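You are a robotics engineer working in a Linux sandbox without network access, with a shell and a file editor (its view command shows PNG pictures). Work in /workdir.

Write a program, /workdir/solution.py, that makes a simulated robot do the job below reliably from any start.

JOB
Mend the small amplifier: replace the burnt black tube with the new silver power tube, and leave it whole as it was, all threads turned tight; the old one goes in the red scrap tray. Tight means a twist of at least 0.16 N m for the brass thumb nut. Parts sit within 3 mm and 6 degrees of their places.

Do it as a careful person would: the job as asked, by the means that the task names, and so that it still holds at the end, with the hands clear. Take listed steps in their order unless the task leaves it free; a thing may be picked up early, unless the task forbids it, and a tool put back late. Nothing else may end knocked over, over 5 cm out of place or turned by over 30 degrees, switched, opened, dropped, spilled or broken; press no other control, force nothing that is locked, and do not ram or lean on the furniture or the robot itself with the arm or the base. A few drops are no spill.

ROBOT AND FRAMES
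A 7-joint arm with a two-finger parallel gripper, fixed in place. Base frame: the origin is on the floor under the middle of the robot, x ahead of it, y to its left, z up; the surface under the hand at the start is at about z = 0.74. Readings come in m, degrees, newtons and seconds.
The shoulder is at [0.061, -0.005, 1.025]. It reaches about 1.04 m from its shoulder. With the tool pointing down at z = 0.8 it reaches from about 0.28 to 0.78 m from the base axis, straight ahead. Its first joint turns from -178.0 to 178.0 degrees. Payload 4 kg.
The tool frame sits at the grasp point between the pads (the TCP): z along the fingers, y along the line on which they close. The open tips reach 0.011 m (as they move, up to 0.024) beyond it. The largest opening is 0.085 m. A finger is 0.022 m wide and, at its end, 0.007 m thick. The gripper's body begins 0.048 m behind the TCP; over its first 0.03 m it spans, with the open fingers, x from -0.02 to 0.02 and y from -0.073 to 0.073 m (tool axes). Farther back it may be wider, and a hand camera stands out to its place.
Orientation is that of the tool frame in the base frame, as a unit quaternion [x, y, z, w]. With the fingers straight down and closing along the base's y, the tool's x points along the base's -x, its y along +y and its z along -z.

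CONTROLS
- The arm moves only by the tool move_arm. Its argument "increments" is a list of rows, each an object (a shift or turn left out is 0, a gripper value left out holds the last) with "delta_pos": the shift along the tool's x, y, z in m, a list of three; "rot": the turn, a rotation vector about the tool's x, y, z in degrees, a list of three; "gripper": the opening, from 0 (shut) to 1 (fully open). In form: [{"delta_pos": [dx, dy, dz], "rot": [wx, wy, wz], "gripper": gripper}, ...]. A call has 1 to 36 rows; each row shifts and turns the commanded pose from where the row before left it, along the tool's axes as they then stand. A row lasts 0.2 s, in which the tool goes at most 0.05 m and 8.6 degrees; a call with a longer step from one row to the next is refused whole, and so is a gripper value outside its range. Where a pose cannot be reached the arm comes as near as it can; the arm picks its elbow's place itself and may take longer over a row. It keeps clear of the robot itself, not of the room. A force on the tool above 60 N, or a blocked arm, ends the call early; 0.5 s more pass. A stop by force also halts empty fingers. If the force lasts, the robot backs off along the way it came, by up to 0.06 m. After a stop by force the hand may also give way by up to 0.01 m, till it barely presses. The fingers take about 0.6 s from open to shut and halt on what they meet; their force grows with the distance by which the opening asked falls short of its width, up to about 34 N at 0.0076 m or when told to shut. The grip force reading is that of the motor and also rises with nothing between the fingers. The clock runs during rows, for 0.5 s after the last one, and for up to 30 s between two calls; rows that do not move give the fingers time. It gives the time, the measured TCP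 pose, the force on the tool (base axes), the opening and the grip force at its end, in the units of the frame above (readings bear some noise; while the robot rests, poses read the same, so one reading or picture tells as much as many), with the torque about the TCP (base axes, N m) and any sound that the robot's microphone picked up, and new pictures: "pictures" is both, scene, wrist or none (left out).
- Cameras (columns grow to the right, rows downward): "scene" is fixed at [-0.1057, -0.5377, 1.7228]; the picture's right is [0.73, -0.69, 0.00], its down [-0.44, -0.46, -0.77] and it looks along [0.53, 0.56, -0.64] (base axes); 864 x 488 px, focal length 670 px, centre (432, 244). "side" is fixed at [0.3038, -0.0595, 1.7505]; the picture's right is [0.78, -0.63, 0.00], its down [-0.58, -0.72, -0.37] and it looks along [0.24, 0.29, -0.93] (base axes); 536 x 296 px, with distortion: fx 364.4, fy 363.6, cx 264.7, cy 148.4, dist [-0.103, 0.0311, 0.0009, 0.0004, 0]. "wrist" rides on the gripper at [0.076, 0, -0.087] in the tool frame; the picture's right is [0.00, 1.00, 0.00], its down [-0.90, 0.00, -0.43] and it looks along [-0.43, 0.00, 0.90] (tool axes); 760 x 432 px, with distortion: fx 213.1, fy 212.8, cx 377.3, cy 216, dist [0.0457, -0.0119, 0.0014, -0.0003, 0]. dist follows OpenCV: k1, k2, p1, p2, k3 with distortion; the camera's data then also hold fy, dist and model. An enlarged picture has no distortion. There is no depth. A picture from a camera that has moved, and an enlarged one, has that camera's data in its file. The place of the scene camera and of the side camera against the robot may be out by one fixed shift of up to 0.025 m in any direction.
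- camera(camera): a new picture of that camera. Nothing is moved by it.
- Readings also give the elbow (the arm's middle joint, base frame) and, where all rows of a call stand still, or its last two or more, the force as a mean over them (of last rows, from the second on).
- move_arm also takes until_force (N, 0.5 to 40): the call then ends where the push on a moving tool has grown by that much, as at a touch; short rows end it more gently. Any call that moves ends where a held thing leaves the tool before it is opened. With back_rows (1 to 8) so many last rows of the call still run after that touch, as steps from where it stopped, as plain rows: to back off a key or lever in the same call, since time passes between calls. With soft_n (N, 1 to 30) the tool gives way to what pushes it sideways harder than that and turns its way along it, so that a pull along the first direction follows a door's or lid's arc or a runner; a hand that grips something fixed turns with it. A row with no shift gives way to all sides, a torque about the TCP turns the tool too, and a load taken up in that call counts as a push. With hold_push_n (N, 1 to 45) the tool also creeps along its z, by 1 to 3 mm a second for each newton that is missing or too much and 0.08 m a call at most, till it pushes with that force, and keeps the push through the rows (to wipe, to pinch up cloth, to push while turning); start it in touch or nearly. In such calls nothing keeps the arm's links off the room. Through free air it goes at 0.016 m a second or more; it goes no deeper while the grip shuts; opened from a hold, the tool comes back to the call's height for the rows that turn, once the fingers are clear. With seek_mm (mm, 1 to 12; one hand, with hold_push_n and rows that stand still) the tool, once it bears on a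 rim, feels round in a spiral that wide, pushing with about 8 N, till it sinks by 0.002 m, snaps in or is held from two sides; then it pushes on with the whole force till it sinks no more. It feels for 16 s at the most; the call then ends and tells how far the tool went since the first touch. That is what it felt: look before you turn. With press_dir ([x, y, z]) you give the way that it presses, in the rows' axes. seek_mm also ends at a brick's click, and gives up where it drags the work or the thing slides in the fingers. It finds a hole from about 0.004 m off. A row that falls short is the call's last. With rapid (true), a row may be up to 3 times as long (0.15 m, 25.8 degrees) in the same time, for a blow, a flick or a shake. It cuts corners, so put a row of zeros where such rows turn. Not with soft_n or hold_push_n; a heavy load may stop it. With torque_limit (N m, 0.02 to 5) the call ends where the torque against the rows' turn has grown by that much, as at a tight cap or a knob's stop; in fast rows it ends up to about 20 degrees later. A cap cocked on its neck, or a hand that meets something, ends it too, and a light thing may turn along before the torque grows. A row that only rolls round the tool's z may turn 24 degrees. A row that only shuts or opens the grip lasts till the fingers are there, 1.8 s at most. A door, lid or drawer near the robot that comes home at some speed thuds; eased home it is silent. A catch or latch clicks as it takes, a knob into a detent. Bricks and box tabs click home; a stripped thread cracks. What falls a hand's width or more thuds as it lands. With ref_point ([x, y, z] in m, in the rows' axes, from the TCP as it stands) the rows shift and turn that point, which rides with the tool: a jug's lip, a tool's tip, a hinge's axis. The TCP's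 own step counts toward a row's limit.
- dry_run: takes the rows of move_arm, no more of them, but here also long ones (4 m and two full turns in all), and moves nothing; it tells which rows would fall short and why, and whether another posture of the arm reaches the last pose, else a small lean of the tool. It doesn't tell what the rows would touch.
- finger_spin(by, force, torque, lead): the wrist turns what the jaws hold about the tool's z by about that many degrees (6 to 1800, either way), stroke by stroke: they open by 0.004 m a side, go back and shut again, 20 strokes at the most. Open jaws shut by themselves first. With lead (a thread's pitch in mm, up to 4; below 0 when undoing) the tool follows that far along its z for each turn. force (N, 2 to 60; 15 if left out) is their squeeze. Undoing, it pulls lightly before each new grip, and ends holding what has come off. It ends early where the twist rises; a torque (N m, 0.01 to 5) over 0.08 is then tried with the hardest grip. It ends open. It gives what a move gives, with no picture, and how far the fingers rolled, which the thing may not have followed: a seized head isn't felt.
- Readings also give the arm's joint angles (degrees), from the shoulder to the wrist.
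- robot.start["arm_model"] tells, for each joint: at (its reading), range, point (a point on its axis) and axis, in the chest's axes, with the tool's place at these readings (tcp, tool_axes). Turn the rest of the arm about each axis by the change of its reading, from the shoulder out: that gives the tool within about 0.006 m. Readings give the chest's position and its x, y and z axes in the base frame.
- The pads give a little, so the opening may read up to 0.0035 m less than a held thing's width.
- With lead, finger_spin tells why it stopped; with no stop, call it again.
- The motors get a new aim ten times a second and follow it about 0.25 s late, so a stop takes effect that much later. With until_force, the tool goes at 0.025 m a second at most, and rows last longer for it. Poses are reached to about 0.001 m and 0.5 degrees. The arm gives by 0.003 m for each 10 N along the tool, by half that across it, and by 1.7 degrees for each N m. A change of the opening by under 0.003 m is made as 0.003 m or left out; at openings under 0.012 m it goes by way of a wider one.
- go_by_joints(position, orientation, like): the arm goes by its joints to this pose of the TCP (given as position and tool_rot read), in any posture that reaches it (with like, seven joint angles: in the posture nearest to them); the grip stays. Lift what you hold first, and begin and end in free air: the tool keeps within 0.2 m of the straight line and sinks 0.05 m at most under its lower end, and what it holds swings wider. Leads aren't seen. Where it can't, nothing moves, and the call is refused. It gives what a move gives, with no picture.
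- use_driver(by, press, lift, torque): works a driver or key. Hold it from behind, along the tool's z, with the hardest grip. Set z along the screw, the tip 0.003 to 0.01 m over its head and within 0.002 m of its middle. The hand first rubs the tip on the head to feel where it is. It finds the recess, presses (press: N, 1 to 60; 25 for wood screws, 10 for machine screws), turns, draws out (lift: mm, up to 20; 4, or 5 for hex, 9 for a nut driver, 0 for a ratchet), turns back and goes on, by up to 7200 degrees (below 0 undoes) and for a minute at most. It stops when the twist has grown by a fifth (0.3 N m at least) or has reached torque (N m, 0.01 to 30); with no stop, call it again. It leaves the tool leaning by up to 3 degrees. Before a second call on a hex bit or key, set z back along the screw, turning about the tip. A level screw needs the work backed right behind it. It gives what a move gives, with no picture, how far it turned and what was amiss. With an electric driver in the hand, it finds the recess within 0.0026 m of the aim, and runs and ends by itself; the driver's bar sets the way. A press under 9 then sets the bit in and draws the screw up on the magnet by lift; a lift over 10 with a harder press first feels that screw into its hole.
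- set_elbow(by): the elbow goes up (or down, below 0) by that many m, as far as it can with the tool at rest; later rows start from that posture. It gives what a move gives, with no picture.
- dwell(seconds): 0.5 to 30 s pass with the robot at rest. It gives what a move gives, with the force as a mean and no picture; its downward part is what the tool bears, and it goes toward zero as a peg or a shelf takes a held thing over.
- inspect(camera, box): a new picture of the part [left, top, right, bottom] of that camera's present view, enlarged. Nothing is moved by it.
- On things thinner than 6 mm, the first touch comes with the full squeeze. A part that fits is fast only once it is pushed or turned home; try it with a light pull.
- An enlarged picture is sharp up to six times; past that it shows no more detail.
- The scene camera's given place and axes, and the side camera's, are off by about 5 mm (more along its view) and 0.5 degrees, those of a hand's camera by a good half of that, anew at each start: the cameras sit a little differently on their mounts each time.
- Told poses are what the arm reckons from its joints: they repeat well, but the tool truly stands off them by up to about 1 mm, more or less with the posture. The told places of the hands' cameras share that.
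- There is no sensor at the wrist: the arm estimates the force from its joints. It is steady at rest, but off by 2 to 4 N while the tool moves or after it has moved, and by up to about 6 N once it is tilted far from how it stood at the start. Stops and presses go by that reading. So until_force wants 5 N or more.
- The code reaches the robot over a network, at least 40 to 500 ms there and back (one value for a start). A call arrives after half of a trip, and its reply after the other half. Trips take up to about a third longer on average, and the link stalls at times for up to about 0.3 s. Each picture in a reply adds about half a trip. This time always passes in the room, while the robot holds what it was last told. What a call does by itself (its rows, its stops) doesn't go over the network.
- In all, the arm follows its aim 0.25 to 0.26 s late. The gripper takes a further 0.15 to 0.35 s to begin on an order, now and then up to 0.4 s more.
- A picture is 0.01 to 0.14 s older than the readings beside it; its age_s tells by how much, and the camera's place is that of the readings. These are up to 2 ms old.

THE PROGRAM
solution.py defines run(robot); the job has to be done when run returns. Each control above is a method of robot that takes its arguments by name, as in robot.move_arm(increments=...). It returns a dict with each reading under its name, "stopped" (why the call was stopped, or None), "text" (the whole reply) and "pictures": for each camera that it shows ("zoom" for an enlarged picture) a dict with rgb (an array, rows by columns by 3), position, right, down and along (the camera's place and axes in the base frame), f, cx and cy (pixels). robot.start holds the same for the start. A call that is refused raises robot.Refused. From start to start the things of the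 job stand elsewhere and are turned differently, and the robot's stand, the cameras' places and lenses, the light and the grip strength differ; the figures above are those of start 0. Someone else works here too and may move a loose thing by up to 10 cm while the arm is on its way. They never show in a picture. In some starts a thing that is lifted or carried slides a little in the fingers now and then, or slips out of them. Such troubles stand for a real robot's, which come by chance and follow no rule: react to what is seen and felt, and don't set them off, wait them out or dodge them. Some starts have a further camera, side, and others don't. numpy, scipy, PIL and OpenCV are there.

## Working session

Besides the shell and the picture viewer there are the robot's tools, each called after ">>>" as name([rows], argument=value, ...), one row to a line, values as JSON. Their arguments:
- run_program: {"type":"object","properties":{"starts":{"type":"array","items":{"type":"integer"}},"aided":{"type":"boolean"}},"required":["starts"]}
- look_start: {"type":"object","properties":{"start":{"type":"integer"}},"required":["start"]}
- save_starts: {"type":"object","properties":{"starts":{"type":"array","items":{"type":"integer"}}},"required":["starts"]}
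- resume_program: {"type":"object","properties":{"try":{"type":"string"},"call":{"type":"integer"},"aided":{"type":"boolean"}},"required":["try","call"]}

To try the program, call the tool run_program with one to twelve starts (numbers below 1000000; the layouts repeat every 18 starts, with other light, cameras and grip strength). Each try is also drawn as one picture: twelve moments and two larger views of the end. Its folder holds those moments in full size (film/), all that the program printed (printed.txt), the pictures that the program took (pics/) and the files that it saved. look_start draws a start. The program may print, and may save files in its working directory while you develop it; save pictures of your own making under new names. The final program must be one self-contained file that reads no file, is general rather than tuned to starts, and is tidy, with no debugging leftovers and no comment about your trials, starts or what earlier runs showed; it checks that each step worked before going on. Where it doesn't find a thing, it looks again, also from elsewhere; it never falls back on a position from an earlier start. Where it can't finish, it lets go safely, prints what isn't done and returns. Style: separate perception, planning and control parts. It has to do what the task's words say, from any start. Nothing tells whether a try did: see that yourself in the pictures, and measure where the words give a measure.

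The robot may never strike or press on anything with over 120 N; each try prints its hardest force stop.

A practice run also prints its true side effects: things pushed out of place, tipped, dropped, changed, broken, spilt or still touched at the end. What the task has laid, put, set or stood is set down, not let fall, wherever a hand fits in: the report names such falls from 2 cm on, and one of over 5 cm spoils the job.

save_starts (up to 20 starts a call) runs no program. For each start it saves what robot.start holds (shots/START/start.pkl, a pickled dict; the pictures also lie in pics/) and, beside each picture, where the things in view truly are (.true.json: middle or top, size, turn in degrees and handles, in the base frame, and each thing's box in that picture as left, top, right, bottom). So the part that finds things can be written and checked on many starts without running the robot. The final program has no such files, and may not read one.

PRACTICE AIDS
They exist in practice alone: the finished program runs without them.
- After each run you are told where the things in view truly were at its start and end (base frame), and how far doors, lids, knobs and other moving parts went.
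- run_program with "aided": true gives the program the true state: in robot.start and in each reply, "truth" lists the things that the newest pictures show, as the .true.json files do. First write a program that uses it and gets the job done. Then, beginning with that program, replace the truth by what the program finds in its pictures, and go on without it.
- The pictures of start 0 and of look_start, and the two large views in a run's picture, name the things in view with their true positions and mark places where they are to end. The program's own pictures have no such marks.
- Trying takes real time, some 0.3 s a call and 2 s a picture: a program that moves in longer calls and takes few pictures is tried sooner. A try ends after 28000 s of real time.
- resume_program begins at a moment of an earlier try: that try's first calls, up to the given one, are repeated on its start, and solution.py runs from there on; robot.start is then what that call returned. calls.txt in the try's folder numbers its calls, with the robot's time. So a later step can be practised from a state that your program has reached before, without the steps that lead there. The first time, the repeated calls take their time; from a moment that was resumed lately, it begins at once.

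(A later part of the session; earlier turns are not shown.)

```bash
cd /workdir; cat src/50_job.py
```

```text
# ======================================================================================
# The job: looking about
# ======================================================================================

ATTEMPTS = 4
WIDE_BERTH, NARROW_BERTH = 0.014, 0.006     # how far the hand and its load keep off things on their way
# Views are x, y, z, heading and lean of the tool in the amplifier's frame.
OVERVIEWS = [(-0.04, -0.01, 0.31, -180), (-0.08, -0.17, 0.24, -180), (-0.08, 0.15, 0.24, -180), (-0.12, -0.05, 0.27, -90), (-0.12, 0.05, 0.27, -270)]
TOP_VIEWS = [(0, 0, 0.26, -180), (0, 0, 0.2, -180), (0, 0, 0.2, -270), (0, 0, 0.245, -270, -40),
             (0, 0, 0.26, -90), (0, 0, 0.245, -90, -40), (0, 0, 0.2, -90)]


class Survey:
    """Keeps track of the things, and takes the hand camera to where it sees them."""

    def __init__(self, robot):
        self.robot, self.arm = robot, Arm(robot)
        self.camera, self.layout = Camera(robot, self.arm), Layout(Kinematics(robot.start))
        self.first_picture = self.camera.picture(robot.start['pictures']['wrist'])
        self.nuts = {1: Thing('left nut', NUT, 0.0235), -1: Thing('right nut', NUT, 0.0235)}
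        self.tubes = {1: Thing('left tube', TUBE, 0.0295), -1: Thing('right tube', TUBE, 0.0295)}
        self.cage, self.keeper = Thing('cage', CAGE, 0.048), Thing('keeper bar', KEEPER, 0.0335)
        self.new_tube, self.tray, self.stand = Thing('silver tube', TUBE, 0.0295), Thing('scrap tray', TRAY), Thing('stand', STAND)
        self.layout.things = [*self.nuts.values(), *self.tubes.values(), self.cage, self.keeper, self.new_tube, self.tray, self.stand]
        self.mounted = set()            # the things that sit on their studs or in their sockets
        self.held = self.grip = None    # the thing in the fingers, and its pose in the tool frame
        self.burnt_side = None          # 1 for the left, -1 for the right

    def seat(self, thing):
        """The pose of a part in its place on the amplifier."""
        for side in (1, -1):
            if thing is self.nuts[side]:
                return self.layout.at(0, side * STUD_Y, NUT_TOP)
            if thing is self.tubes[side]:
                return self.layout.at(0, side * SOCKET_Y, SOCKET_TOP, -90 * side, -90)
        return self.layout.at(0, 0, CAGE_TOP if thing is self.cage else KEEPER_TOP, -90)

    def enter_parts(self):
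        self.mounted = {*self.nuts.values(), *self.tubes.values(), self.cage, self.keeper}
        for thing in self.mounted:
            thing.pose = self.seat(thing)

    def lose(self, thing, last_pose):
        """Note that a thing is no longer where it was."""
        thing.pose, thing.last_pose = None, last_pose
        self.mounted.discard(thing)

    def bulk(self, opening=None):
        """Points on the hand and its load, in the tool frame."""
        points = [hand_skin(round(width, 3)) for width in (self.arm.opening, opening) if width is not None]
        return np.vstack(points + ([carry(self.grip, self.held.skin)] if self.held else []))

    def travel(self, target, opening=None, berth=WIDE_BERTH):
        """Take the hand and its load over everything to a target."""
        self.arm.raise_elbow()
        self.arm.aim = self.arm.pose
        path = self.layout.path(self.arm.pose, self.arm.joints[6], target, self.bulk(opening), berth)
        self.arm.move(path[:1] + ([] if opening is None else [opening]) + path[1:], pace=0.022 if self.held else 0.035)

    def view_from(self, *view):
        opening = None if self.held else FULL_OPENING
        target = self.layout.within_reach(self.layout.tool_at(*view))
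        self.travel(raised(target, self.layout.lift(target, self.bulk(opening), NARROW_BERTH, self.layout.blocks())), opening)

    def view_over(self, thing):
        x, y, z = self.layout.local(thing.pose)[:3, 3]
        self.view_from(x - 0.03, y, z + 0.09, -180)

    def find_amplifier(self):
        """Look down from near the robot, first where the first pictures suggest, until the nuts show."""
        pictures = self.robot.start['pictures']
        guess = find_board([Picture(data) for name, data in pictures.items() if name != 'wrist'] + [self.first_picture])
        first = np.clip(np.degrees(np.arctan2(guess[1, 3], guess[0, 3])), -50, 50)
        for bearing in (first, first / 3, -45, 0, 35):
            ahead = frame((0, 0, BOARD_LEVEL), bearing)
            lookout = ahead @ tool_pose((0.47, 0, 0.37), -180, 32)
            self.arm.go_by_joints(lookout, self.layout.kinematics.solve(lookout))
            rough, _ = find_around(self.camera.wide(), LID, [ahead @ frame((0.6, 0, 0))], 0.25)
            lid, score = find_near(self.camera.of(LID, rough, 0.04), LID, rough)
            if score > LID.likely:
                away = lid[:3, 0] @ lid[:3, 3] > 0
                self.layout.amplifier = frame((*lid[:2, 3], BOARD_LEVEL), yaw_of(lid) + (0 if away else 180))
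                self.enter_parts()
                return
        raise Trouble('the amplifier was not found')

    def measure_amplifier(self):
        """See the nuts from all sides, which tells both the amplifier's place and the camera's."""
        sightings, miss = [], np.inf
        for view in TOP_VIEWS:
            self.view_from(*view)
            lid = self.layout.at(0, 0, NUT_TOP)
            picture = self.camera.of(LID, lid, 0.004)
            lid, _ = find_near(picture, LID, lid, 0.01, (0.01, 0.01, 0.005, 0, 0, 5))
            for side in (1, -1):
                nut, score = find_near(picture, NUT, lid @ frame((0, side * STUD_Y, 0)), 0.002, AFLOAT)
                if score > LIKELY:
                    sightings.append((picture, (0, side * STUD_Y, NUT_TOP), picture.project(nut[:3, 3])))
            if len(sightings) >= 2:
                rough = raised(lid, BOARD_LEVEL - lid[2, 3])
                self.camera.mount, self.layout.amplifier, miss = calibrate(sightings, self.camera.told_mount, rough)
        if len(sightings) < 8 or miss > 0.001:
            raise Trouble('the nuts were not seen well enough')
        self.enter_parts()

    def past_load(self, picture):
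        """A picture without the held thing and what it hides."""
        if self.held:
            picture.hide(carry(self.arm.pose @ self.grip, self.held.skin))
        return picture

    def fit_lying(self, picture, thing, pose):
        """The pose of a thing that lies near a guess, and its likeness."""
        pose, score = find_near(picture, thing.shape, pose, 0.012)
        return find_near(picture, TUBE, self.layout.settled(thing, pose)) if thing.shape is TUBE else (pose, score)

    def pick_out(self, picture, thing):
        """The likeliest pose of a loose thing in an overview, and its likeness."""
        def allowed(pose):
            return self.layout.rests(thing, pose) and self.layout.in_view(picture.pose[:3, 3], thing, pose)

        grounds = [self.layout.at(x, y, 0) for x in (-0.13, 0.07) for y in (-0.22, -0.01, 0.2)]
        if thing.shape in (NUT, KEEPER, TUBE):
            grounds.append(self.layout.at(0.03, 0, CHASSIS_TOP))
        if thing.shape is NUT and self.cage.pose is not None:
            grounds.append(self.cage.pose)
        pose, score = find_around(picture, thing.shape, grounds, 0.11, allowed)
        return self.fit_lying(picture, thing, pose) if score > LIKELY and thing.shape is TUBE else (pose, score)

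    def search(self, things):
        """Look over the whole board, from further places as long as a thing has not shown clearly."""
        scores = {thing: thing.shape.likely for thing in things}
        for thing in things:
            thing.pose = None
        for view in OVERVIEWS:
            self.view_from(*view)
            board = carry(self.layout.amplifier, corners(*np.transpose([BOARD_X, BOARD_Y, (0, 0)])))
            picture = self.past_load(self.camera.close(board, 0.05))
            for thing in things:
                pose, score = self.pick_out(picture, thing) if scores[thing] < SURE else (None, 0.0)
                if score > scores[thing]:
                    thing.pose, scores[thing] = pose, score
            if min(scores.values()) >= SURE:
                break
        for thing in things:
            if thing.pose is None and thing is not self.stand:
                raise Trouble(f'the {thing.name} was not found')
            if thing.shape.period == 180 and thing.last_pose is not None and thing.pose[:3, 0] @ thing.last_pose[:3, 0] < 0:
                thing.pose = thing.pose @ frame(yaw=180)

    def confirm(self, thing):
        """Look again at a thing below the hand. True if it is still where it was thought to be."""
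        before = thing.pose
        pose, score = self.fit_lying(self.past_load(self.camera.of(thing.shape, before, 0.018)), thing, before)
        if score > thing.shape.likely:
            thing.pose = pose
            return np.linalg.norm(pose[:3, 3] - before[:3, 3]) < 0.005
        if thing not in self.mounted:
            self.lose(thing, before)
        return thing in self.mounted

    def find_stud(self, side):
        """The tip of a stud, as seen from where the hand is; its reckoned place if it does not show."""
        expected = self.layout.at(0, side * STUD_Y, STUD_TOP)
        pose, score = find_near(self.camera.of(STUD, expected), STUD, expected, 0.003, (0.002, 0.002, 0.0002, 0, 0, 0))
        return pose[:3, 3] if score > FAINT else expected[:3, 3]

    def measure_studs(self, heading):
        """Look at the studs past the held part, and set the amplifier's frame by them."""
        self.view_from(-0.075, 0.055 * np.sin(np.radians(heading)), STUD_TOP + 0.04 + self.held.shape.rest, heading)
        left, right = self.find_stud(1), self.find_stud(-1)
        if abs(np.linalg.norm(left - right) - 2 * STUD_Y) < 0.001:
            middle = np.r_[(left + right)[:2] / 2, self.layout.amplifier[2, 3]]
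            self.layout.amplifier = frame(middle, np.degrees(np.arctan2(*(left - right)[1::-1])) - 90)

    def find_burnt_tube(self):
        for view in TOP_VIEWS[1:]:
            self.view_from(*view)
            picture = self.camera.close(np.vstack([carry(tube.pose, tube.skin) for tube in self.tubes.values()]))
            brightness = {side: dome_brightness(picture, tube.pose) for side, tube in self.tubes.items()}
            side = min(brightness, key=brightness.get)
            if brightness[-side] + 5 > 2 * (brightness[side] + 5):
                self.burnt_side, self.tubes[side].name = side, 'black tube'
                return
        raise Trouble('neither tube looks burnt')

    def tray_is_filled(self):
        if self.tray.pose is None:
            self.search([self.tray])
        self.view_over(self.tray)
        return covered_share(self.camera.of(TRAY, self.tray.pose), self.tray.pose) > 0.12

    def fingers_are_on(self, thing):
        return abs(self.arm.opening - thing.width) < 0.004

    def check_grip(self):
        """Measure how the held thing sits in the fingers, and give its pose."""
        thing, expected = self.held, self.arm.pose @ self.grip
        if not self.fingers_are_on(thing):
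            raise Trouble(f'the {thing.name} is not in the fingers')
        pose, score = find_in_fingers(self.camera.of(thing.shape, expected, 0.014), thing.shape, expected)
        if score > FAINT:
            self.grip = np.linalg.inv(self.arm.pose) @ pose
        return self.arm.pose @ self.grip


# ======================================================================================
# The job: taking, setting down and fitting
# ======================================================================================

HOVER = 0.04            # over a grasp, with the finger tips above the thing
PROBES = [(0, 0), (0, 0), (1, 0), (-1, 0), (0, 1), (0, -1), (1, 1), (-1, -1), (1, -1), (-1, 1), (2, 0), (-2, 0)]


class Handling(Survey):
    """Moves single things."""

    def tool_for(self, pose):
        return pose @ np.linalg.inv(self.grip)

    def hold(self, thing):
        self.held, thing.pose = thing, None
        self.mounted.discard(thing)

    def let_go(self, pose, spare=0.014):
        self.arm.release(self.held.width + spare)
        self.held.pose, self.held = pose, None

    def reach_for(self, thing, grasps, berth):
        """Hover over a thing, following it if it has been moved. Gives the grasp, or None if none has room."""
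        for _ in range(ATTEMPTS + 1):
            if thing.pose is None:
                self.search([thing])
            grasp, opening = self.layout.grasp(thing, grasps)
            if grasp is None:
                return None
            self.travel(raised(thing.pose @ grasp, HOVER), opening, berth)
            self.arm.raise_elbow()
            if self.confirm(thing) and self.layout.has_room(thing, grasp, opening):
                return grasp
        raise Trouble(f'the {thing.name} does not stay in one place')

    def close_on(self, thing, grasp, height=HOVER):
        """Come down from a height over a grasp and shut the fingers."""
        target = thing.pose @ grasp
        self.arm.correct(raised(target, height - 0.006))
        self.arm.correct(raised(target, height - 0.008), 0.4)
        if self.arm.feel(0.008 - height, 9, 0.005):
            raise Trouble(f'the fingers met something over the {thing.name}')
        self.arm.correct(target, 0.4)
        error = step_between(target, self.arm.pose) * (1, 0, 1, 0, 1, 0)
        self.arm.shut()
        if not self.fingers_are_on(thing):
            self.arm.release(thing.width + 0.012)
            self.lose(thing, thing.pose)
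            raise Trouble(f'the fingers did not close on the {thing.name}')
        self.grip = np.linalg.inv(grasp @ motion(error))
        if not thing.shape.period:
            self.grip = self.grip @ frame(yaw=stance_of(grasp)[0])

    def draw_up(self, thing, way, force):
        """Lift what the fingers have shut on; leave it where it was if it holds back with more than force."""
        level = self.arm.pose[2, 3]
        if self.arm.feel(way, force, 0.004):
            self.arm.feel(level - self.arm.pose[2, 3], force, 0.004)
            self.arm.release(thing.width + 0.011)
            raise Trouble(f'the {thing.name} did not come up')

    def take_if_room(self, thing, grasps, berth=WIDE_BERTH):
        """Pick up a thing. False if the hand has no room for any of the grasps."""
        grasp = self.reach_for(thing, grasps, berth)
        if grasp is None:
            return False
        self.close_on(thing, grasp)
        self.draw_up(thing, STUD_TOP - KEEPER_TOP + 0.004 + thing.shape.rest if thing in self.mounted else 0.01, 18)
        self.hold(thing)
        self.check_grip()
        return True

    def take(self, thing, favourites=(), berth=WIDE_BERTH):
        if self.held is thing or self.take_if_room(thing, [*favourites, *GRASPS[thing.shape]], berth):
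            return
        self.view_over(thing)
        self.confirm(thing)
        raise Trouble(f'the hand has no room around the {thing.name}')

    def set_down(self, pose, spare=0.014, height=0.02, berth=WIDE_BERTH):
< truncated lines 289-317 >
... for along, across in PROBES:
            self.check_grip()
            sideways = self.arm.pose[:3, 1]
            target = raised(shifted(pose, 0.0011 * (across * sideways + along * np.cross(sideways, UP))), entry + 0.0015)
            self.arm.home_in(self.tool_for(target), carry(self.grip, marks))
            stopped = self.arm.feel(-0.0055, 6, 0.001)
            sunk = (carry(target, marks) - carry(self.check_grip(), marks))[:, 2].min()
            if sunk > (0.0042 if stopped else 0.0032):
                return
            self.arm.move([raised(self.arm.aim, 0.009)], pace=0.004)
        raise Trouble(f'the {self.held.name} did not go into its place')

    def is_fast(self):
        """Whether the thing in the fingers withstands a light pull. If it does not, it has been lifted."""
        gripping = self.arm.aim
        fast = self.arm.feel(0.008, 7, 0.001)
        if fast:
            self.arm.move([gripping])
        return fast


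# ======================================================================================
# The job: its steps
# ======================================================================================

STROKE = 220.0                      # one turn of the wrist on a nut
ADVANCE = PITCH * STROKE / 360      # and the nut's way in it
TIGHT = 0.27                        # N m asked for, with room for the wrist's rough reading
PUSH_HOME = 26                      # N on a tube


class Job(Handling):

    # ---- the nuts ----

    def rise(self, nut):
        return nut.pose[2, 3] - self.seat(nut)[2, 3]

    def over_stud(self, stud, height, roll):
        """The tool around a stud, its finger tips by height over their lowest; roll counts from the wrist's middle."""
        position = np.r_[stud[:2], self.layout.amplifier[2, 3] + NUT_TOP + NUT_GRASP_HEIGHT + height]
        return tool_pose(position, self.layout.kinematics.bearing(position) - 180 + roll)

    def come_to_nut(self, nut, roll):
        target = self.over_stud(nut.pose[:3, 3], 0.0, roll)
        self.travel(raised(target, 0.025), nut.width + 0.012)
        self.arm.correct(raised(target, 0.018))
        if self.arm.feel(-0.018, 9, 0.005):
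            raise Trouble(f'the fingers met something over the {nut.name}')
        self.arm.correct(target)

    def wind(self, nut, height, roll):
        """Open around a nut and roll the wrist back."""
        kinematics, target = self.layout.kinematics, self.over_stud(nut.pose[:3, 3], height, roll)
        self.arm.release(nut.width + 0.01)
        turn = kinematics.heading(target, roll) - kinematics.heading(self.arm.pose, self.arm.joints[6])
        self.arm.move([self.arm.aim @ frame(yaw=-turn * share) for share in np.linspace(0, 1, int(abs(turn) / 23) + 2)[1:]], turn=23.5)
        self.arm.correct(target, 0.7)

    def stroke(self, nut, way):
        """Wind the wrist back, grip and turn the nut: way is 1 to undo it, -1 to do it up."""
        self.wind(nut, ADVANCE * (0.5 - way / 2), -way * STROKE / 2)
        turn = [self.over_stud(nut.pose[:3, 3], ADVANCE * (0.5 + way * share), way * STROKE * share) for share in np.linspace(-0.4, 0.5, 10)]
        self.arm.shut()
        if not self.fingers_are_on(nut):
            self.arm.release(nut.width + 0.01)
            self.lose(nut, nut.pose)
            raise Trouble(f'the {nut.name} is not on its stud')
        self.arm.move(turn, turn=23.5)
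        nut.pose = raised(nut.pose, way * ADVANCE)

    def comes_off(self, nut):
        """Pull lightly at a nut after a stroke, and keep it in hand if it is free."""
        depth = self.arm.pose[2, 3] - nut.pose[2, 3]
        if self.is_fast():
            return False
        self.grip = np.linalg.inv(tool_pose((0, 0, depth), 0))
        self.hold(nut)
        return True

    def unscrew(self, nut):
        self.come_to_nut(nut, -STROKE / 2)
        while self.rise(nut) < STUD_TOP - CAGE_TOP:
            self.stroke(nut, 1)
            if self.rise(nut) > THREAD and self.comes_off(nut):
                return
        raise Trouble(f'the {nut.name} does not come off')

    def on_cage(self, side):
        """Where a nut lies while it is off."""
        return self.cage.pose @ frame((-side * 0.028, 0, NUT.rest))

    def remove_nut(self, side):
        nut = self.nuts[side]
        if nut in self.mounted:
            self.unscrew(nut)
        self.take(nut)
        self.lay(self.on_cage(side), height=0.016, berth=NARROW_BERTH)

    def start_nut(self, side):
        """Set a nut on its stud and turn it until it has taken the thread."""
        nut, entry = self.nuts[side], STUD_TOP - CAGE_TOP
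        hand = self.over_stud(self.seat(nut)[:3, 3], HOVER, STROKE / 2)
        self.travel(hand, None if self.held else nut.width + 0.016)
        pose = frame(np.r_[self.find_stud(side)[:2], self.seat(nut)[2, 3]], stance_of(hand)[0])
        self.take(nut, berth=NARROW_BERTH)
        self.travel(raised(self.tool_for(pose), entry + 0.008), berth=NARROW_BERTH)
        self.engage(pose, entry, np.array([(0, 0, -NUT.rest)]))
        self.arm.feel(-0.005, 5, 0.001)
        around = np.linalg.inv(pose) @ self.arm.aim
        self.arm.move([pose @ frame((0, 0, -ADVANCE * share), -STROKE * share) @ around for share in np.linspace(0, 1, 30)[1:]])
        if self.check_grip()[2, 3] > pose[2, 3] + THREAD + 0.002:
            raise Trouble(f'the {nut.name} did not go over its stud')
        self.let_go(raised(pose, THREAD - ADVANCE), 0.01)
        self.mounted.add(nut)
        for _ in range(2):
            self.stroke(nut, -1)
        if self.comes_off(nut):
            raise Trouble(f'the {nut.name} did not take the thread')

    def fasten_nut(self, side):
        nut = self.nuts[side]
        if nut in self.mounted:
            self.come_to_nut(nut, STROKE / 2)
        else:
            self.start_nut(side)
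        while self.rise(nut) > ADVANCE:
            self.stroke(nut, -1)
        for _ in range(ATTEMPTS):
            self.wind(nut, ADVANCE, 90)
            if self.arm.spin_tight(TIGHT):
                break
        else:
            raise Trouble(f'the {nut.name} does not get tight')
        self.arm.move([nut.width + 0.016, raised(self.arm.aim, 0.03)])
        pose, score = find_near(self.camera.of(NUT, nut.pose), NUT, raised(nut.pose, -self.rise(nut)), 0.004, AFLOAT)
        if score > NUT.likely and pose[2, 3] > self.seat(nut)[2, 3] + 0.0035:
            nut.pose = pose
            self.unscrew(nut)
            raise Trouble(f'the {nut.name} bound before it was down')

    # ---- the cage and the keeper bar ----

    def take_cage(self):
        self.take(self.cage)
        for nut in self.nuts.values():
            nut.pose = None

    def enter_nuts(self):
        for side, nut in self.nuts.items():
            nut.pose = self.on_cage(side)

    def remove_cage(self):
        self.take_cage()
        self.park((-0.13, 0.17), (-90, 0, 180, 90))
        self.enter_nuts()

    def remove_keeper(self):
        side = -self.burnt_side
        self.take(self.keeper, [on_keeper(side)])
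        ledge = self.layout.ledge_place(self.keeper, self.grip, side)
        if ledge is None:
            self.park((0.0, side * 0.23))
        else:
            self.lay(ledge)

    def refit(self, thing, plate):
        """Put the held part back over the studs; plate is the thickness of its top."""
        self.measure_studs(stance_of(self.layout.local(self.tool_for(self.seat(thing))))[0])
        pose = self.seat(thing)
        proud = STUD_TOP - self.layout.local(pose)[2, 3]
        clear, entry = proud + thing.shape.rest + 0.008, proud + plate
        self.travel(raised(self.tool_for(pose), clear + 0.008))
        self.check_grip()
        self.arm.correct(raised(self.tool_for(pose), clear))
        if self.arm.feel(entry + 0.007 - clear, 8, 0.005):
            raise Trouble(f'the {thing.name} met something on its way down')
        self.engage(pose, entry, np.array([(x, 0, 0) for x in (-STUD_Y, STUD_Y)]))
        self.arm.feel(-entry - 0.002, 9, 0.002)
        if np.abs(carry(self.check_grip(), thing.skin) - carry(pose, thing.skin))[:, 2].max() > 0.003:
            raise Trouble(f'the {thing.name} did not come down to its seat')
        self.let_go(pose)
        self.mounted.add(thing)

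    def refit_keeper(self):
        self.take(self.keeper)
        self.refit(self.keeper, KEEPER.rest)

    def refit_cage(self):
        self.take_cage()
        self.refit(self.cage, 0.002)
        self.enter_nuts()

    # ---- the tubes ----

    def pull_tube(self, tube):
        tube.pose = self.layout.socket_place(tube, np.linalg.inv(SOCKET_GRASP), self.burnt_side)
        self.travel(raised(tube.pose @ SOCKET_GRASP, 0.075), tube.width + SOCKET_SPARE)
        self.arm.raise_elbow()
        self.close_on(tube, SOCKET_GRASP, 0.075)
        self.draw_up(tube, SPIGOT + 0.012, 35)
        if 'pop' not in self.arm.heard and self.is_fast():
            self.arm.release(tube.width + SOCKET_SPARE)
            raise Trouble(f'the {tube.name} did not leave its socket')
        self.hold(tube)

    def scrap_tube(self):
        tube = self.tubes[self.burnt_side]
        if tube in self.mounted:
            self.pull_tube(tube)
        elif self.held is not tube and self.tray_is_filled():
            return
        self.take(tube)
        for _ in range(ATTEMPTS):
            if self.tray.pose is None:
                self.search([self.tray])
            self.travel(raised(self.tool_for(self.layout.tray_place(tube, self.grip, self.tray)), 0.075))
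            if self.confirm(self.tray):
                break
        else:
            raise Trouble('the scrap tray does not stay in one place')
        self.check_grip()
        self.set_down(self.layout.tray_place(tube, self.grip, self.tray), TRAY_SPARE, 0.035)
        if not self.tray_is_filled():
            tube.pose = None
            raise Trouble(f'the {tube.name} is not in the scrap tray')

    def lay_new_tube(self):
        self.park((-0.09, -0.12), (180, -135, 135, -90, 90, 0), [SOCKET_GRASP])

    def secure_new_tube(self):
        """Move the silver tube if it lies so near the edge that the work could shake it off."""
        tube = self.new_tube
        if self.held is not tube and tube.pose is None:
            self.search([tube])
        if self.held is tube or self.layout.may_roll_off(tube.pose) and self.take_if_room(tube, [SOCKET_GRASP, *GRASPS[TUBE]]):
            self.lay_new_tube()

    def take_new_tube(self):
        """Take the silver tube with a leaning hand, after laying it elsewhere if there is no room for that."""
        tube = self.new_tube
        if self.held is tube or not self.take_if_room(tube, [SOCKET_GRASP]):
            self.take(tube)
            self.lay_new_tube()
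            if not self.take_if_room(tube, [SOCKET_GRASP]):
                raise Trouble(f'the {tube.name} cannot be taken so that it goes in')

    def push_home(self, tube, pose):
        """Sink the held tube into the socket below it, feeling for the hole if need be, until it snaps in."""
        def on_rim():
            return (self.arm.pose @ self.grip)[2, 3] > pose[2, 3] + 0.6 * SPIGOT

        self.arm.feel(-SPIGOT - 0.013, 6)
        if on_rim():
            self.arm.seek(PUSH_HOME)
        if on_rim():
            raise Trouble(f'the {tube.name} did not find its socket')
        if 'snap' not in self.arm.heard:
            self.arm.feel(-0.025, PUSH_HOME, 0.001)
        if 'snap' not in self.arm.heard:
            self.arm.move([self.arm.pose])
            if not self.is_fast():
                raise Trouble(f'the {tube.name} did not go home')

    def fit_tube(self):
        tube, side = self.new_tube, self.burnt_side
        self.take_new_tube()
        self.travel(raised(self.tool_for(self.layout.socket_place(tube, self.grip, side)), 0.11))
        self.arm.raise_elbow()
        self.check_grip()
        pose = self.layout.socket_place(tube, self.grip, side)
        self.arm.correct(raised(self.tool_for(pose), 0.11))
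        if self.arm.feel(SPIGOT + 0.017 - 0.11, 8, 0.005):
            raise Trouble(f'the {tube.name} met something over its socket')
        self.arm.home_in(raised(self.tool_for(pose), SPIGOT + 0.01), carry(self.grip, np.array([(-SPIGOT, 0, 0)])))
        self.push_home(tube, pose)
        self.let_go(pose, SOCKET_SPARE)
        self.mounted.add(tube)

    # ---- the whole ----

    def withdraw(self):
        self.view_from(-0.1, 0, 0.3, -180)

    def steps(self):
        return [('find the amplifier', self.find_amplifier),
                ('measure the amplifier', self.measure_amplifier),
                ('find the tray and the silver tube', lambda: self.search([self.tray, self.stand, self.new_tube])),
                ('keep the silver tube from rolling off', self.secure_new_tube),
                ('take off the left nut', lambda: self.remove_nut(1)),
                ('take off the right nut', lambda: self.remove_nut(-1)),
                ('take off the cage', self.remove_cage),
                ('tell the burnt tube', self.find_burnt_tube),
                ('take off the keeper bar', self.remove_keeper),
                ('put the black tube in the scrap tray', self.scrap_tube),
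                ('fit the silver tube', self.fit_tube),
                ('put back the keeper bar', self.refit_keeper),
                ('put back the cage', self.refit_cage),
                ('tighten the right nut', lambda: self.fasten_nut(-1)),
                ('tighten the left nut', lambda: self.fasten_nut(1)),
                ('withdraw', self.withdraw)]

    def recover(self):
        """Let things come to rest, and note one that has left the fingers."""
        self.arm.rest()
        if self.held and not self.fingers_are_on(self.held):
            self.lose(self.held, self.arm.pose @ self.grip)
            self.held = None

    def attempt(self, title, step):
        for _ in range(ATTEMPTS):
            try:
                step()
                return True
            except (Trouble, self.robot.Refused) as trouble:
                print(f'{title}: {trouble}')
                self.recover()
        return False

    def stand_back(self):
        """Lay down what is held, on the board or else on whatever is below, and take the hand away."""
        if self.held and not self.attempt('lay down what is held', lambda: self.held and self.park((-0.11, 0.0))):
            self.arm.feel(-0.3, 6, 0.005)
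            self.let_go(self.arm.pose @ self.grip)
        if self.layout.amplifier is not None:
            self.attempt('withdraw', self.withdraw)

    def run(self):
        steps = self.steps()
        for index, (title, step) in enumerate(steps):
            if not self.attempt(title, step):
                self.stand_back()
                print('Not done: ' + '; '.join(title for title, _ in steps[index:]))
                return
        print('The amplifier is mended.')


def run(robot):
    Job(robot).run()
```

```bash
cd /workdir; sed -n 285,322p src/50_job.py; cat src/20_vision.py src/25_sight.py
```

```text
        self.confirm(thing)
        raise Trouble(f'the hand has no room around the {thing.name}')

    def set_down(self, pose, spare=0.014, height=0.02, berth=WIDE_BERTH):
        """Lower the held thing to a pose, or until it or the finger tips bear there, let go and draw back."""
        self.travel(raised(self.tool_for(pose), height), berth=berth)
        self.check_grip()
        self.arm.correct(raised(self.tool_for(pose), height - 0.003))
        if not self.arm.feel(0.012 - height, 8, 0.005):
            self.arm.feel(-0.013, 5.5)
        if not self.fingers_are_on(self.held) or (self.arm.pose @ self.grip)[2, 3] > pose[2, 3] + 0.015:
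            raise Trouble(f'the {self.held.name} did not come to rest in its place')
        self.let_go(pose, spare)
        self.arm.move([raised(self.arm.aim, HOVER)], pace=0.02)

    def lay(self, pose, **options):
        """Set the held thing down and see where it has come to lie."""
        thing = self.held
        self.set_down(pose, **options)
        self.confirm(thing)
        if thing.pose is None:
            raise Trouble(f'the {thing.name} does not lie where it was set down')

    def park(self, wish, yaws=(0, 90, -90, 180), next_grasps=()):
        """Set the held thing down on the board, near a wished (x, y)."""
        self.lay(self.layout.board_place(self.held, [np.linalg.inv(self.grip), *next_grasps], wish, yaws))

    def engage(self, pose, entry, marks):
        """Bring the held part's holes (marks) over the studs and a little way onto them.

        pose is where the part will sit, entry how far above that it first meets a stud.
        """
        for along, across in PROBES:
            self.check_grip()
            sideways = self.arm.pose[:3, 1]
            target = raised(shifted(pose, 0.0011 * (across * sideways + along * np.cross(sideways, UP))), entry + 0.0015)
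            self.arm.home_in(self.tool_for(target), carry(self.grip, marks))
            stopped = self.arm.feel(-0.0055, 6, 0.001)

# ======================================================================================
# Perception: finding shapes in pictures
# ======================================================================================

def grid(half, cell):
    """Points in the x-y plane, in rows and columns of 2 * half + 1 around the origin."""
    steps = np.arange(-half, half + 1) * cell
    return np.stack(np.broadcast_arrays(steps[None, :], steps[:, None], 0.0), -1)


def edge_field(image, blur=1.0):
    """Per pixel the edge's direction as a doubled-angle vector, of length near 1 on a clear edge."""
    level = cv2.GaussianBlur(np.log(image + 15.0), (0, 0), blur)
    level += 1.5 * (level - level.mean(axis=2, keepdims=True))
    gx, gy = cv2.Sobel(level, -1, 1, 0), cv2.Sobel(level, -1, 0, 1)
    xx, yy, xy = (gx * gx).sum(axis=2), (gy * gy).sum(axis=2), (gx * gy).sum(axis=2)
    floor = 4.0 * np.median(xx + yy) + 0.02
    return np.dstack([xx - yy, 2 * xy]) / (xx + yy + floor)[..., None]


def colour_map(image, colour):
    """Per pixel how much it has a colour, from 0 to 1."""
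    level = np.log(cv2.GaussianBlur(image, (0, 0), 1.0) + 6.0)
    a, b = level[..., 0] - level[..., 1], level[..., 1] - level[..., 2]
    hue, saturation = COLOURS[colour]
    off = wrap(np.degrees(np.arctan2(b, a)) - hue)
    return np.exp(-(off / 22.0) ** 4) * np.clip(2.0 * np.hypot(a, b) / saturation - 1.0, 0, 1)


class Picture:
    """A picture with its camera; clear tells the pixels that count."""

    def __init__(self, data):
        self.image = np.asarray(data['rgb'], np.float32)
        axes = Rotation.from_matrix(np.array([data['right'], data['down'], data['along']]).T).as_matrix()
        self.pose = pose_of(data['position'], axes)
        self.focal = np.array([data['f'], data.get('fy', data['f'])])
        self.centre = np.array([data['cx'], data['cy']])
        self.dist = data.get('dist')
        self.size = np.array(self.image.shape[1::-1])
        self.clear = np.zeros(self.image.shape[:2], np.uint8)
        self.clear[3:-3, 3:-3] = 1
        self.cache = {}

    def hide(self, points):
        """Leave out what lies behind the hull of some points."""
        cv2.fillConvexPoly(self.clear, cv2.convexHull(self.project(points).round().astype(np.int32)), 0)

    def project(self, points, pose=None):
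        pose = self.pose if pose is None else pose
        local = (points - pose[:3, 3]) @ pose[:3, :3]
        flat = np.clip(local[..., :2] / np.maximum(local[..., 2:], 1e-3), -20, 20)
        if self.dist is not None:
            k1, k2, p1, p2, k3 = self.dist
            x, y = flat[..., 0], flat[..., 1]
            r2 = np.minimum(x * x + y * y, 4.5)
            gain = 1 + r2 * (k1 + r2 * (k2 + r2 * k3))
            flat = np.stack([x * gain + 2 * p1 * x * y + p2 * (r2 + 2 * x * x),
                             y * gain + p1 * (r2 + 2 * y * y) + 2 * p2 * x * y], -1)
        return flat * self.focal + self.centre

    def scale(self, point):
        """Pixels per metre at a point."""
        return self.focal[0] / max((point - self.pose[:3, 3]) @ self.pose[:3, 2], 1e-3)

    def sample(self, layer, pixels):
        """The values of a layer at pixels, and whether these are in plain view."""
        at = np.clip(np.rint(pixels), 0, self.size - 1).astype(int)
        return layer[at[..., 1], at[..., 0]], self.clear[at[..., 1], at[..., 0]] > 0

    def layer(self, kind, spread=0.0):
        """The edge field or a colour map, made once."""
        key = kind, round(spread)
        if key not in self.cache:
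            if kind == 'edges':
                self.cache[key] = edge_field(self.image, 1.0 + 0.7 * key[1])
            else:
                self.cache[key] = colour_map(self.image, kind)
        return self.cache[key]

    def outline(self, shape, pose):
        return shape.outline(spot(np.linalg.inv(pose), *self.pose[:3, 3]))

    def trace(self, edges, poses):
        """Pixels and unit normals of edge points."""
        pixels = self.project(carry(poses, edges[:, :3]))
        along = self.project(carry(poses, edges[:, :3] + 1e-4 * edges[:, 3:])) - pixels
        along /= np.linalg.norm(along, axis=-1, keepdims=True) + 1e-12
        return pixels, along[..., ::-1] * (-1, 1)

    def top_view(self, plane, reach, cell):
        """The x-y plane of a pose as a square picture (columns along x, rows along y), what is clear in it, and its points."""
        points = carry(plane, grid(round(reach / cell), cell))
        pixels = self.project(points).astype(np.float32)
        image = cv2.GaussianBlur(self.image, (0, 0), max(0.4 * cell * self.scale(plane[:3, 3]), 0.3))
        return (cv2.remap(image, pixels, None, cv2.INTER_LINEAR, borderMode=cv2.BORDER_REPLICATE),
                cv2.remap(self.clear, pixels, None, cv2.INTER_NEAREST).astype(np.float32), points)


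class HandPicture(Picture):
    """A picture by the hand camera, without the hand. The camera's pose is reckoned from the tool's."""

    def __init__(self, data, tool, mount, opening):
        super().__init__(data)
        self.tool, self.pose = tool, tool @ mount
        for part in hand_parts(opening)[0]:
            self.hide(carry(tool, prism(*part)))


def likeness(picture, shape, poses, spread=0.0):
    """How well a shape shows at each of some similar poses: about 1 for clear edges all round."""
    pixels, normals = picture.trace(picture.outline(shape, poses[len(poses) // 2]), poses)
    field, seen = picture.sample(picture.layer('edges', spread), pixels)
    nx, ny = normals[..., 0], normals[..., 1]
    support = seen * (field[..., 0] * (nx * nx - ny * ny) + field[..., 1] * 2 * nx * ny)
    score = support.sum(-1) / np.maximum(seen.sum(-1), 0.6 * seen.shape[-1])
    for colour, *places in shape.patches:
        for sign, points in zip((1, -1), places):
            values, seen = picture.sample(picture.layer(colour), picture.project(carry(poses, points)))
            score += sign * 0.5 / len(shape.patches) * (values * seen).sum(-1) / np.maximum(seen.sum(-1), 1)
    return score


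def sweep(picture, shape, pose, spans, gap):
    """The best pose on a grid around a guess; spans are its half widths, gap its step as a length."""
    lever = np.abs(picture.outline(shape, pose)[:, :3]).max()
    gaps = [gap] * 3 + [np.degrees(gap / lever)] * 3
    grids = [np.linspace(-span, span, 2 * int(np.ceil(span / step)) + 1) for span, step in zip(spans, gaps)]
    poses = pose @ motion(np.stack(np.meshgrid(*grids, indexing='ij'), -1).reshape(-1, 6))
    spread = min(0.6 * gap * picture.scale(pose[:3, 3]), 5.0)
    chunks = np.array_split(poses, len(poses) // 2000 + 1)
    return poses[np.concatenate([likeness(picture, shape, chunk, spread) for chunk in chunks]).argmax()]


def scan(picture, shape, ground, reach, cell=0.0015, count=3):
    """The likeliest poses of a shape that lies anywhere on a square of ground, given by its middle's pose."""
    plane = raised(ground, shape.rest)
    eye = spot(np.linalg.inv(plane), *picture.pose[:3, 3])

    def flattened(points, turn):
        points = carry(turn, points)
        return eye[:2] + (points[:, :2] - eye[:2]) * (eye[2] / (eye[2] - points[:, 2:]))

    stencils = []
    colours = sorted({patch[0] for patch in shape.patches})
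    for yaw in np.arange(0, shape.period or 1, 5):
        turn = frame(yaw=yaw)
        edges = shape.outline(eye @ turn[:3, :3])
        at = flattened(edges[:, :3], turn)
        along = flattened(edges[:, :3] + 1e-4 * edges[:, 3:], turn) - at
        angle = 2 * np.arctan2(along[:, 1], along[:, 0])
        marks = [(at, 0, -np.cos(angle)), (at, 1, -np.sin(angle))]
        for colour, *places in shape.patches:
            marks += [(flattened(points, turn), 2 + colours.index(colour), sign * 0.5 / len(shape.patches))
                      for sign, points in zip((1, -1), places)]
        stencils.append((yaw, marks))
    half = int(max(np.abs(mark[0]).max() for _, marks in stencils for mark in marks) / cell) + 1
    image, clear, points = picture.top_view(plane, reach + half * cell, cell)
    layers = np.dstack([edge_field(image)] + [colour_map(image, colour) for colour in colours]) * clear[..., None]
    scores = []
    for _, marks in stencils:
        kernel = np.zeros((2 * half + 1, 2 * half + 1, layers.shape[2]), np.float32)
        for at, channel, weight in marks:
            columns, rows = np.rint(at / cell).astype(int).T + half
            np.add.at(kernel[..., channel], (rows, columns), weight / len(at))
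        scores.append(cv2.matchTemplate(layers, kernel, cv2.TM_CCORR))
    best, which, poses = np.max(scores, axis=0), np.argmax(scores, axis=0), []
    for _ in range(count):
        row, column = np.unravel_index(best.argmax(), best.shape)
        poses.append(frame(points[row + half, column + half], yaw_of(plane) + stencils[which[row, column]][0]))
        cv2.circle(best, (int(column), int(row)), int(0.012 / cell), -1, -1)
    return poses


def nearest_edges(picture, pixels, normals, window):
    """For each pixel the distance along its normal to the likeliest edge, and a weight for it."""
    offsets = np.arange(-window - 1.5, window + 1.51, 0.5)
    sideways = normals[:, None, None, ::-1] * (-1, 1) * np.array([-1.5, 0, 1.5])[:, None]
    at = pixels[:, None, None] + offsets[:, None, None] * normals[:, None, None] + sideways
    at = at.reshape(len(pixels), -1, 2).astype(np.float32)
    profile = cv2.remap(picture.image, at, None, cv2.INTER_LINEAR, borderMode=cv2.BORDER_REPLICATE)
    profile = profile.reshape(len(pixels), len(offsets), 3, 3).mean(axis=2)
    change = profile[:, 4:] + profile[:, 3:-1] - profile[:, 1:-3] - profile[:, :-4]
    change = np.linalg.norm(change + 1.5 * (change - change.mean(axis=2, keepdims=True)), axis=2)
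    contrast = change / (profile[:, 2:-2].mean(axis=2) + 30.0)
    peaks = (change[:, 1:-1] >= change[:, :-2]) & (change[:, 1:-1] >= change[:, 2:])
    clarity = contrast[:, 1:-1] / (contrast[:, 1:-1] + 0.4)
    best = (peaks * clarity * np.exp(-(offsets[3:-3] / window) ** 2)).argmax(axis=1)
    rows = np.arange(len(pixels))
    before, peak, after = (change[rows, best + k] for k in range(3))
    offset = offsets[3:-3][best] + 0.25 * (before - after) / np.minimum(before - 2 * peak + after, -1e-6)
    return np.clip(offset, -window, window), (peaks * clarity)[rows, best] * picture.sample(picture.clear, pixels)[1]


def refine(picture, shape, pose, freedom, slack=0.0015):
    """Draw a shape's outline onto the picture's edges; freedom is how far each coordinate may stray."""
    freedom = np.array(freedom, float)
    free, step = np.flatnonzero(freedom), np.zeros(6)
    probes = np.diag([1e-4] * 3 + [0.1] * 3)[free]
    widest = np.clip(slack * picture.scale(pose[:3, 3]), 3.0, 14.0)
    for window in np.geomspace(widest, 2.0, 7):
        current = pose @ motion(step)
        edges = picture.outline(shape, current)
        pixels, normals = picture.trace(edges, current)
        offsets, weights = nearest_edges(picture, pixels, normals, window)
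        moved = picture.project(carry(pose @ motion(step + probes), edges[:, :3]))
        slopes = ((moved - pixels) * normals).sum(-1).T / probes.sum(axis=1) * freedom[free]
        change = np.zeros(len(free))
        for _ in range(4):
            trust = weights / (1 + ((offsets - slopes @ change) / (0.35 * window)) ** 2)
            change = np.linalg.solve(slopes.T @ (trust[:, None] * slopes) + np.eye(len(free)),
                                     slopes.T @ (trust * offsets) - step[free] / freedom[free])
        step[free] += change * freedom[free]
    return pose @ motion(step)


def rate(picture, shape, pose):
    return float(likeness(picture, shape, pose[None])[0])


def find_board(pictures):
    """The amplifier's frame, roughly, from the blue board with its paler surround."""
    cell, blue, seen = 0.006, 0.0, 0.0
    for picture in pictures:
        image, clear, points = picture.top_view(frame((0.45, 0.0, BOARD_LEVEL)), 1.1, cell)
        level = np.log(image + 6.0)
        tint = level[..., 2] - level[..., 0]
        weight = clear * (image.mean(axis=2) > 45) * (np.abs(level[..., 0] - level[..., 1]) < 0.25)
        tint -= np.percentile(tint[weight > 0], 70) if weight.any() else 0.0
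        blue, seen = blue + weight * np.clip(tint / 0.12 + 0.7, -1, 1) - 0.5 * (clear - weight), seen + clear
    blue = (blue / np.maximum(seen, 1)).astype(np.float32)
    half = int(0.4 / cell)
    centres = points[half:-half, half:-half]
    best = (-1.0, None)
    for yaw in np.arange(-120, 121, 3):
        x, y, _ = np.moveaxis(grid(half, cell) @ frame(yaw=yaw)[:3, :3], -1, 0)
        outside = np.maximum(np.abs(x - np.mean(BOARD_X)) - np.ptp(BOARD_X) / 2, np.abs(y - np.mean(BOARD_Y)) - np.ptp(BOARD_Y) / 2)
        inner, outer = (outside < 0) & ((x < -0.06) | (np.abs(y) > 0.12)), (outside > 0) & (outside < 0.04)
        score = cv2.matchTemplate(blue, (inner / inner.sum() - outer / outer.sum()).astype(np.float32), cv2.TM_CCORR)
        score[centres @ frame(yaw=yaw)[:3, 0] < 0.25] = -1
        at = np.unravel_index(score.argmax(), score.shape)
        if score[at] > best[0]:
            best = (float(score[at]), frame(centres[at], yaw))
    return best[1]


LYING = (0.01, 0.01, 0, 0, 0, 5)             # how far a fit may stray: a thing that lies level,
AFLOAT = (0.003, 0.003, 0.003, 0, 0, 0)      # one whose height is not known,
HELD = (0.002, 0.001, 0, 0, 0, 1.0)          # and one that has kept its place in the fingers


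def best_fit(picture, shape, guesses, freedom, slack=0.002):
    """The best of the fits from several guesses, and its likeness."""
    if not shape.period:
        freedom = (*freedom[:5], 0)
    fits = [refine(picture, shape, guess, freedom, slack) for guess in guesses]
    return max(((fit, rate(picture, shape, fit)) for fit in fits), key=lambda found: found[1])


def find_near(picture, shape, pose, reach=0.008, freedom=LYING):
    """A shape close to where it is expected."""
    spans = (reach, reach, 0, 0, 0, 600 * reach if shape.period else 0)
    return best_fit(picture, shape, [sweep(picture, shape, pose, spans, max(reach / 8, 0.0005))], freedom)


def find_around(picture, shape, grounds, reach, allowed=lambda pose: True):
    """A shape lying on any of some squares of ground; None if there is no place for it."""
    guesses = [pose for ground in grounds for pose in scan(picture, shape, ground, reach) if allowed(pose)]
    return best_fit(picture, shape, guesses, LYING, 0.003) if guesses else (None, 0.0)


def find_in_fingers(picture, shape, pose):
    """A held shape: about where it was if that fits as well, else wherever it has slid between the pads."""
    kept, kept_score = best_fit(picture, shape, [pose], HELD)
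    spans = np.array([shape.play[0], 0, shape.play[1], 0, shape.play[2], 0])
    freedom = spans / 3 + (0, HELD[1], 0, 0, 0, HELD[5])
    fits = [best_fit(picture, shape, [guess], freedom) for guess in (pose, sweep(picture, shape, pose, spans, 0.0015))]
    slid, slid_score = max(fits, key=lambda fit: fit[1] - 12 * way_between(shape, pose, fit[0]))
    sunk = not shape.play[0] and slid[2, 3] < pose[2, 3] - 0.0015
    drift = min(abs(step_between(pose, kept)[0]) / 0.0015, 1.5) ** 2      # a sinking mistaken for a shift looks like this
    if kept_score - 0.15 * sunk * drift > slid_score - 0.1 - 12 * way_between(shape, pose, slid):
        return kept, kept_score
    return slid, slid_score


def way_between(shape, start, end):
    return np.linalg.norm(carry(start, shape.skin()) - carry(end, shape.skin()), axis=1).mean()


def calibrate(sightings, rough_mount, amplifier):
    """The hand camera's pose in the tool frame, the amplifier's frame and the miss, from nuts seen in many pictures.

    A sighting is a picture, a nut's place in the amplifier's frame and the pixel of its middle.
    """
    spread = np.array([0.003] * 3 + [0.5] * 3 + [0.05, 0.05, 0.001, 10.0])

    def unpack(values):
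        values = values * spread
        return rough_mount @ motion(values[:6]), amplifier @ frame(values[6:9], values[9])

    def misses(values):
        mount, pose = unpack(values)
        return np.array([(picture.project(spot(pose, *place), picture.tool @ mount) - pixel) / picture.scale(spot(pose, *place))
                         for picture, place, pixel in sightings])

    def costs(values):
        return np.r_[misses(values).ravel() / 0.0003, values]

    values = least_squares(costs, np.zeros(10), loss='soft_l1', f_scale=2.0, diff_step=1e-4).x
    return (*unpack(values), float(np.median(np.linalg.norm(misses(values), axis=1))))


def dome_brightness(picture, tube):
    """How bright the top of a tube looks."""
    points = np.vstack([arc(radius, 12, (0, 0, TUBE_LENGTH - 0.001))[:, [2, 0, 1]] for radius in (0.002, 0.004, 0.006)])
    return float(np.median(picture.sample(picture.image, picture.project(carry(tube, points)))[0]))


def covered_share(picture, tray):
    """How much of the tray's inside looks black rather than red."""
    pixels = picture.project(carry(tray, grid(9, 0.005)[4:-4].reshape(-1, 3) + (0, 0, -0.012)))
    red, seen = picture.sample(picture.layer('red'), pixels)
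    brightness = picture.sample(picture.image, pixels)[0].max(axis=1)
    return float((seen & (red < 0.5) & (brightness < 0.6 * np.percentile(brightness, 75))).sum() / max(seen.sum(), 1))
```

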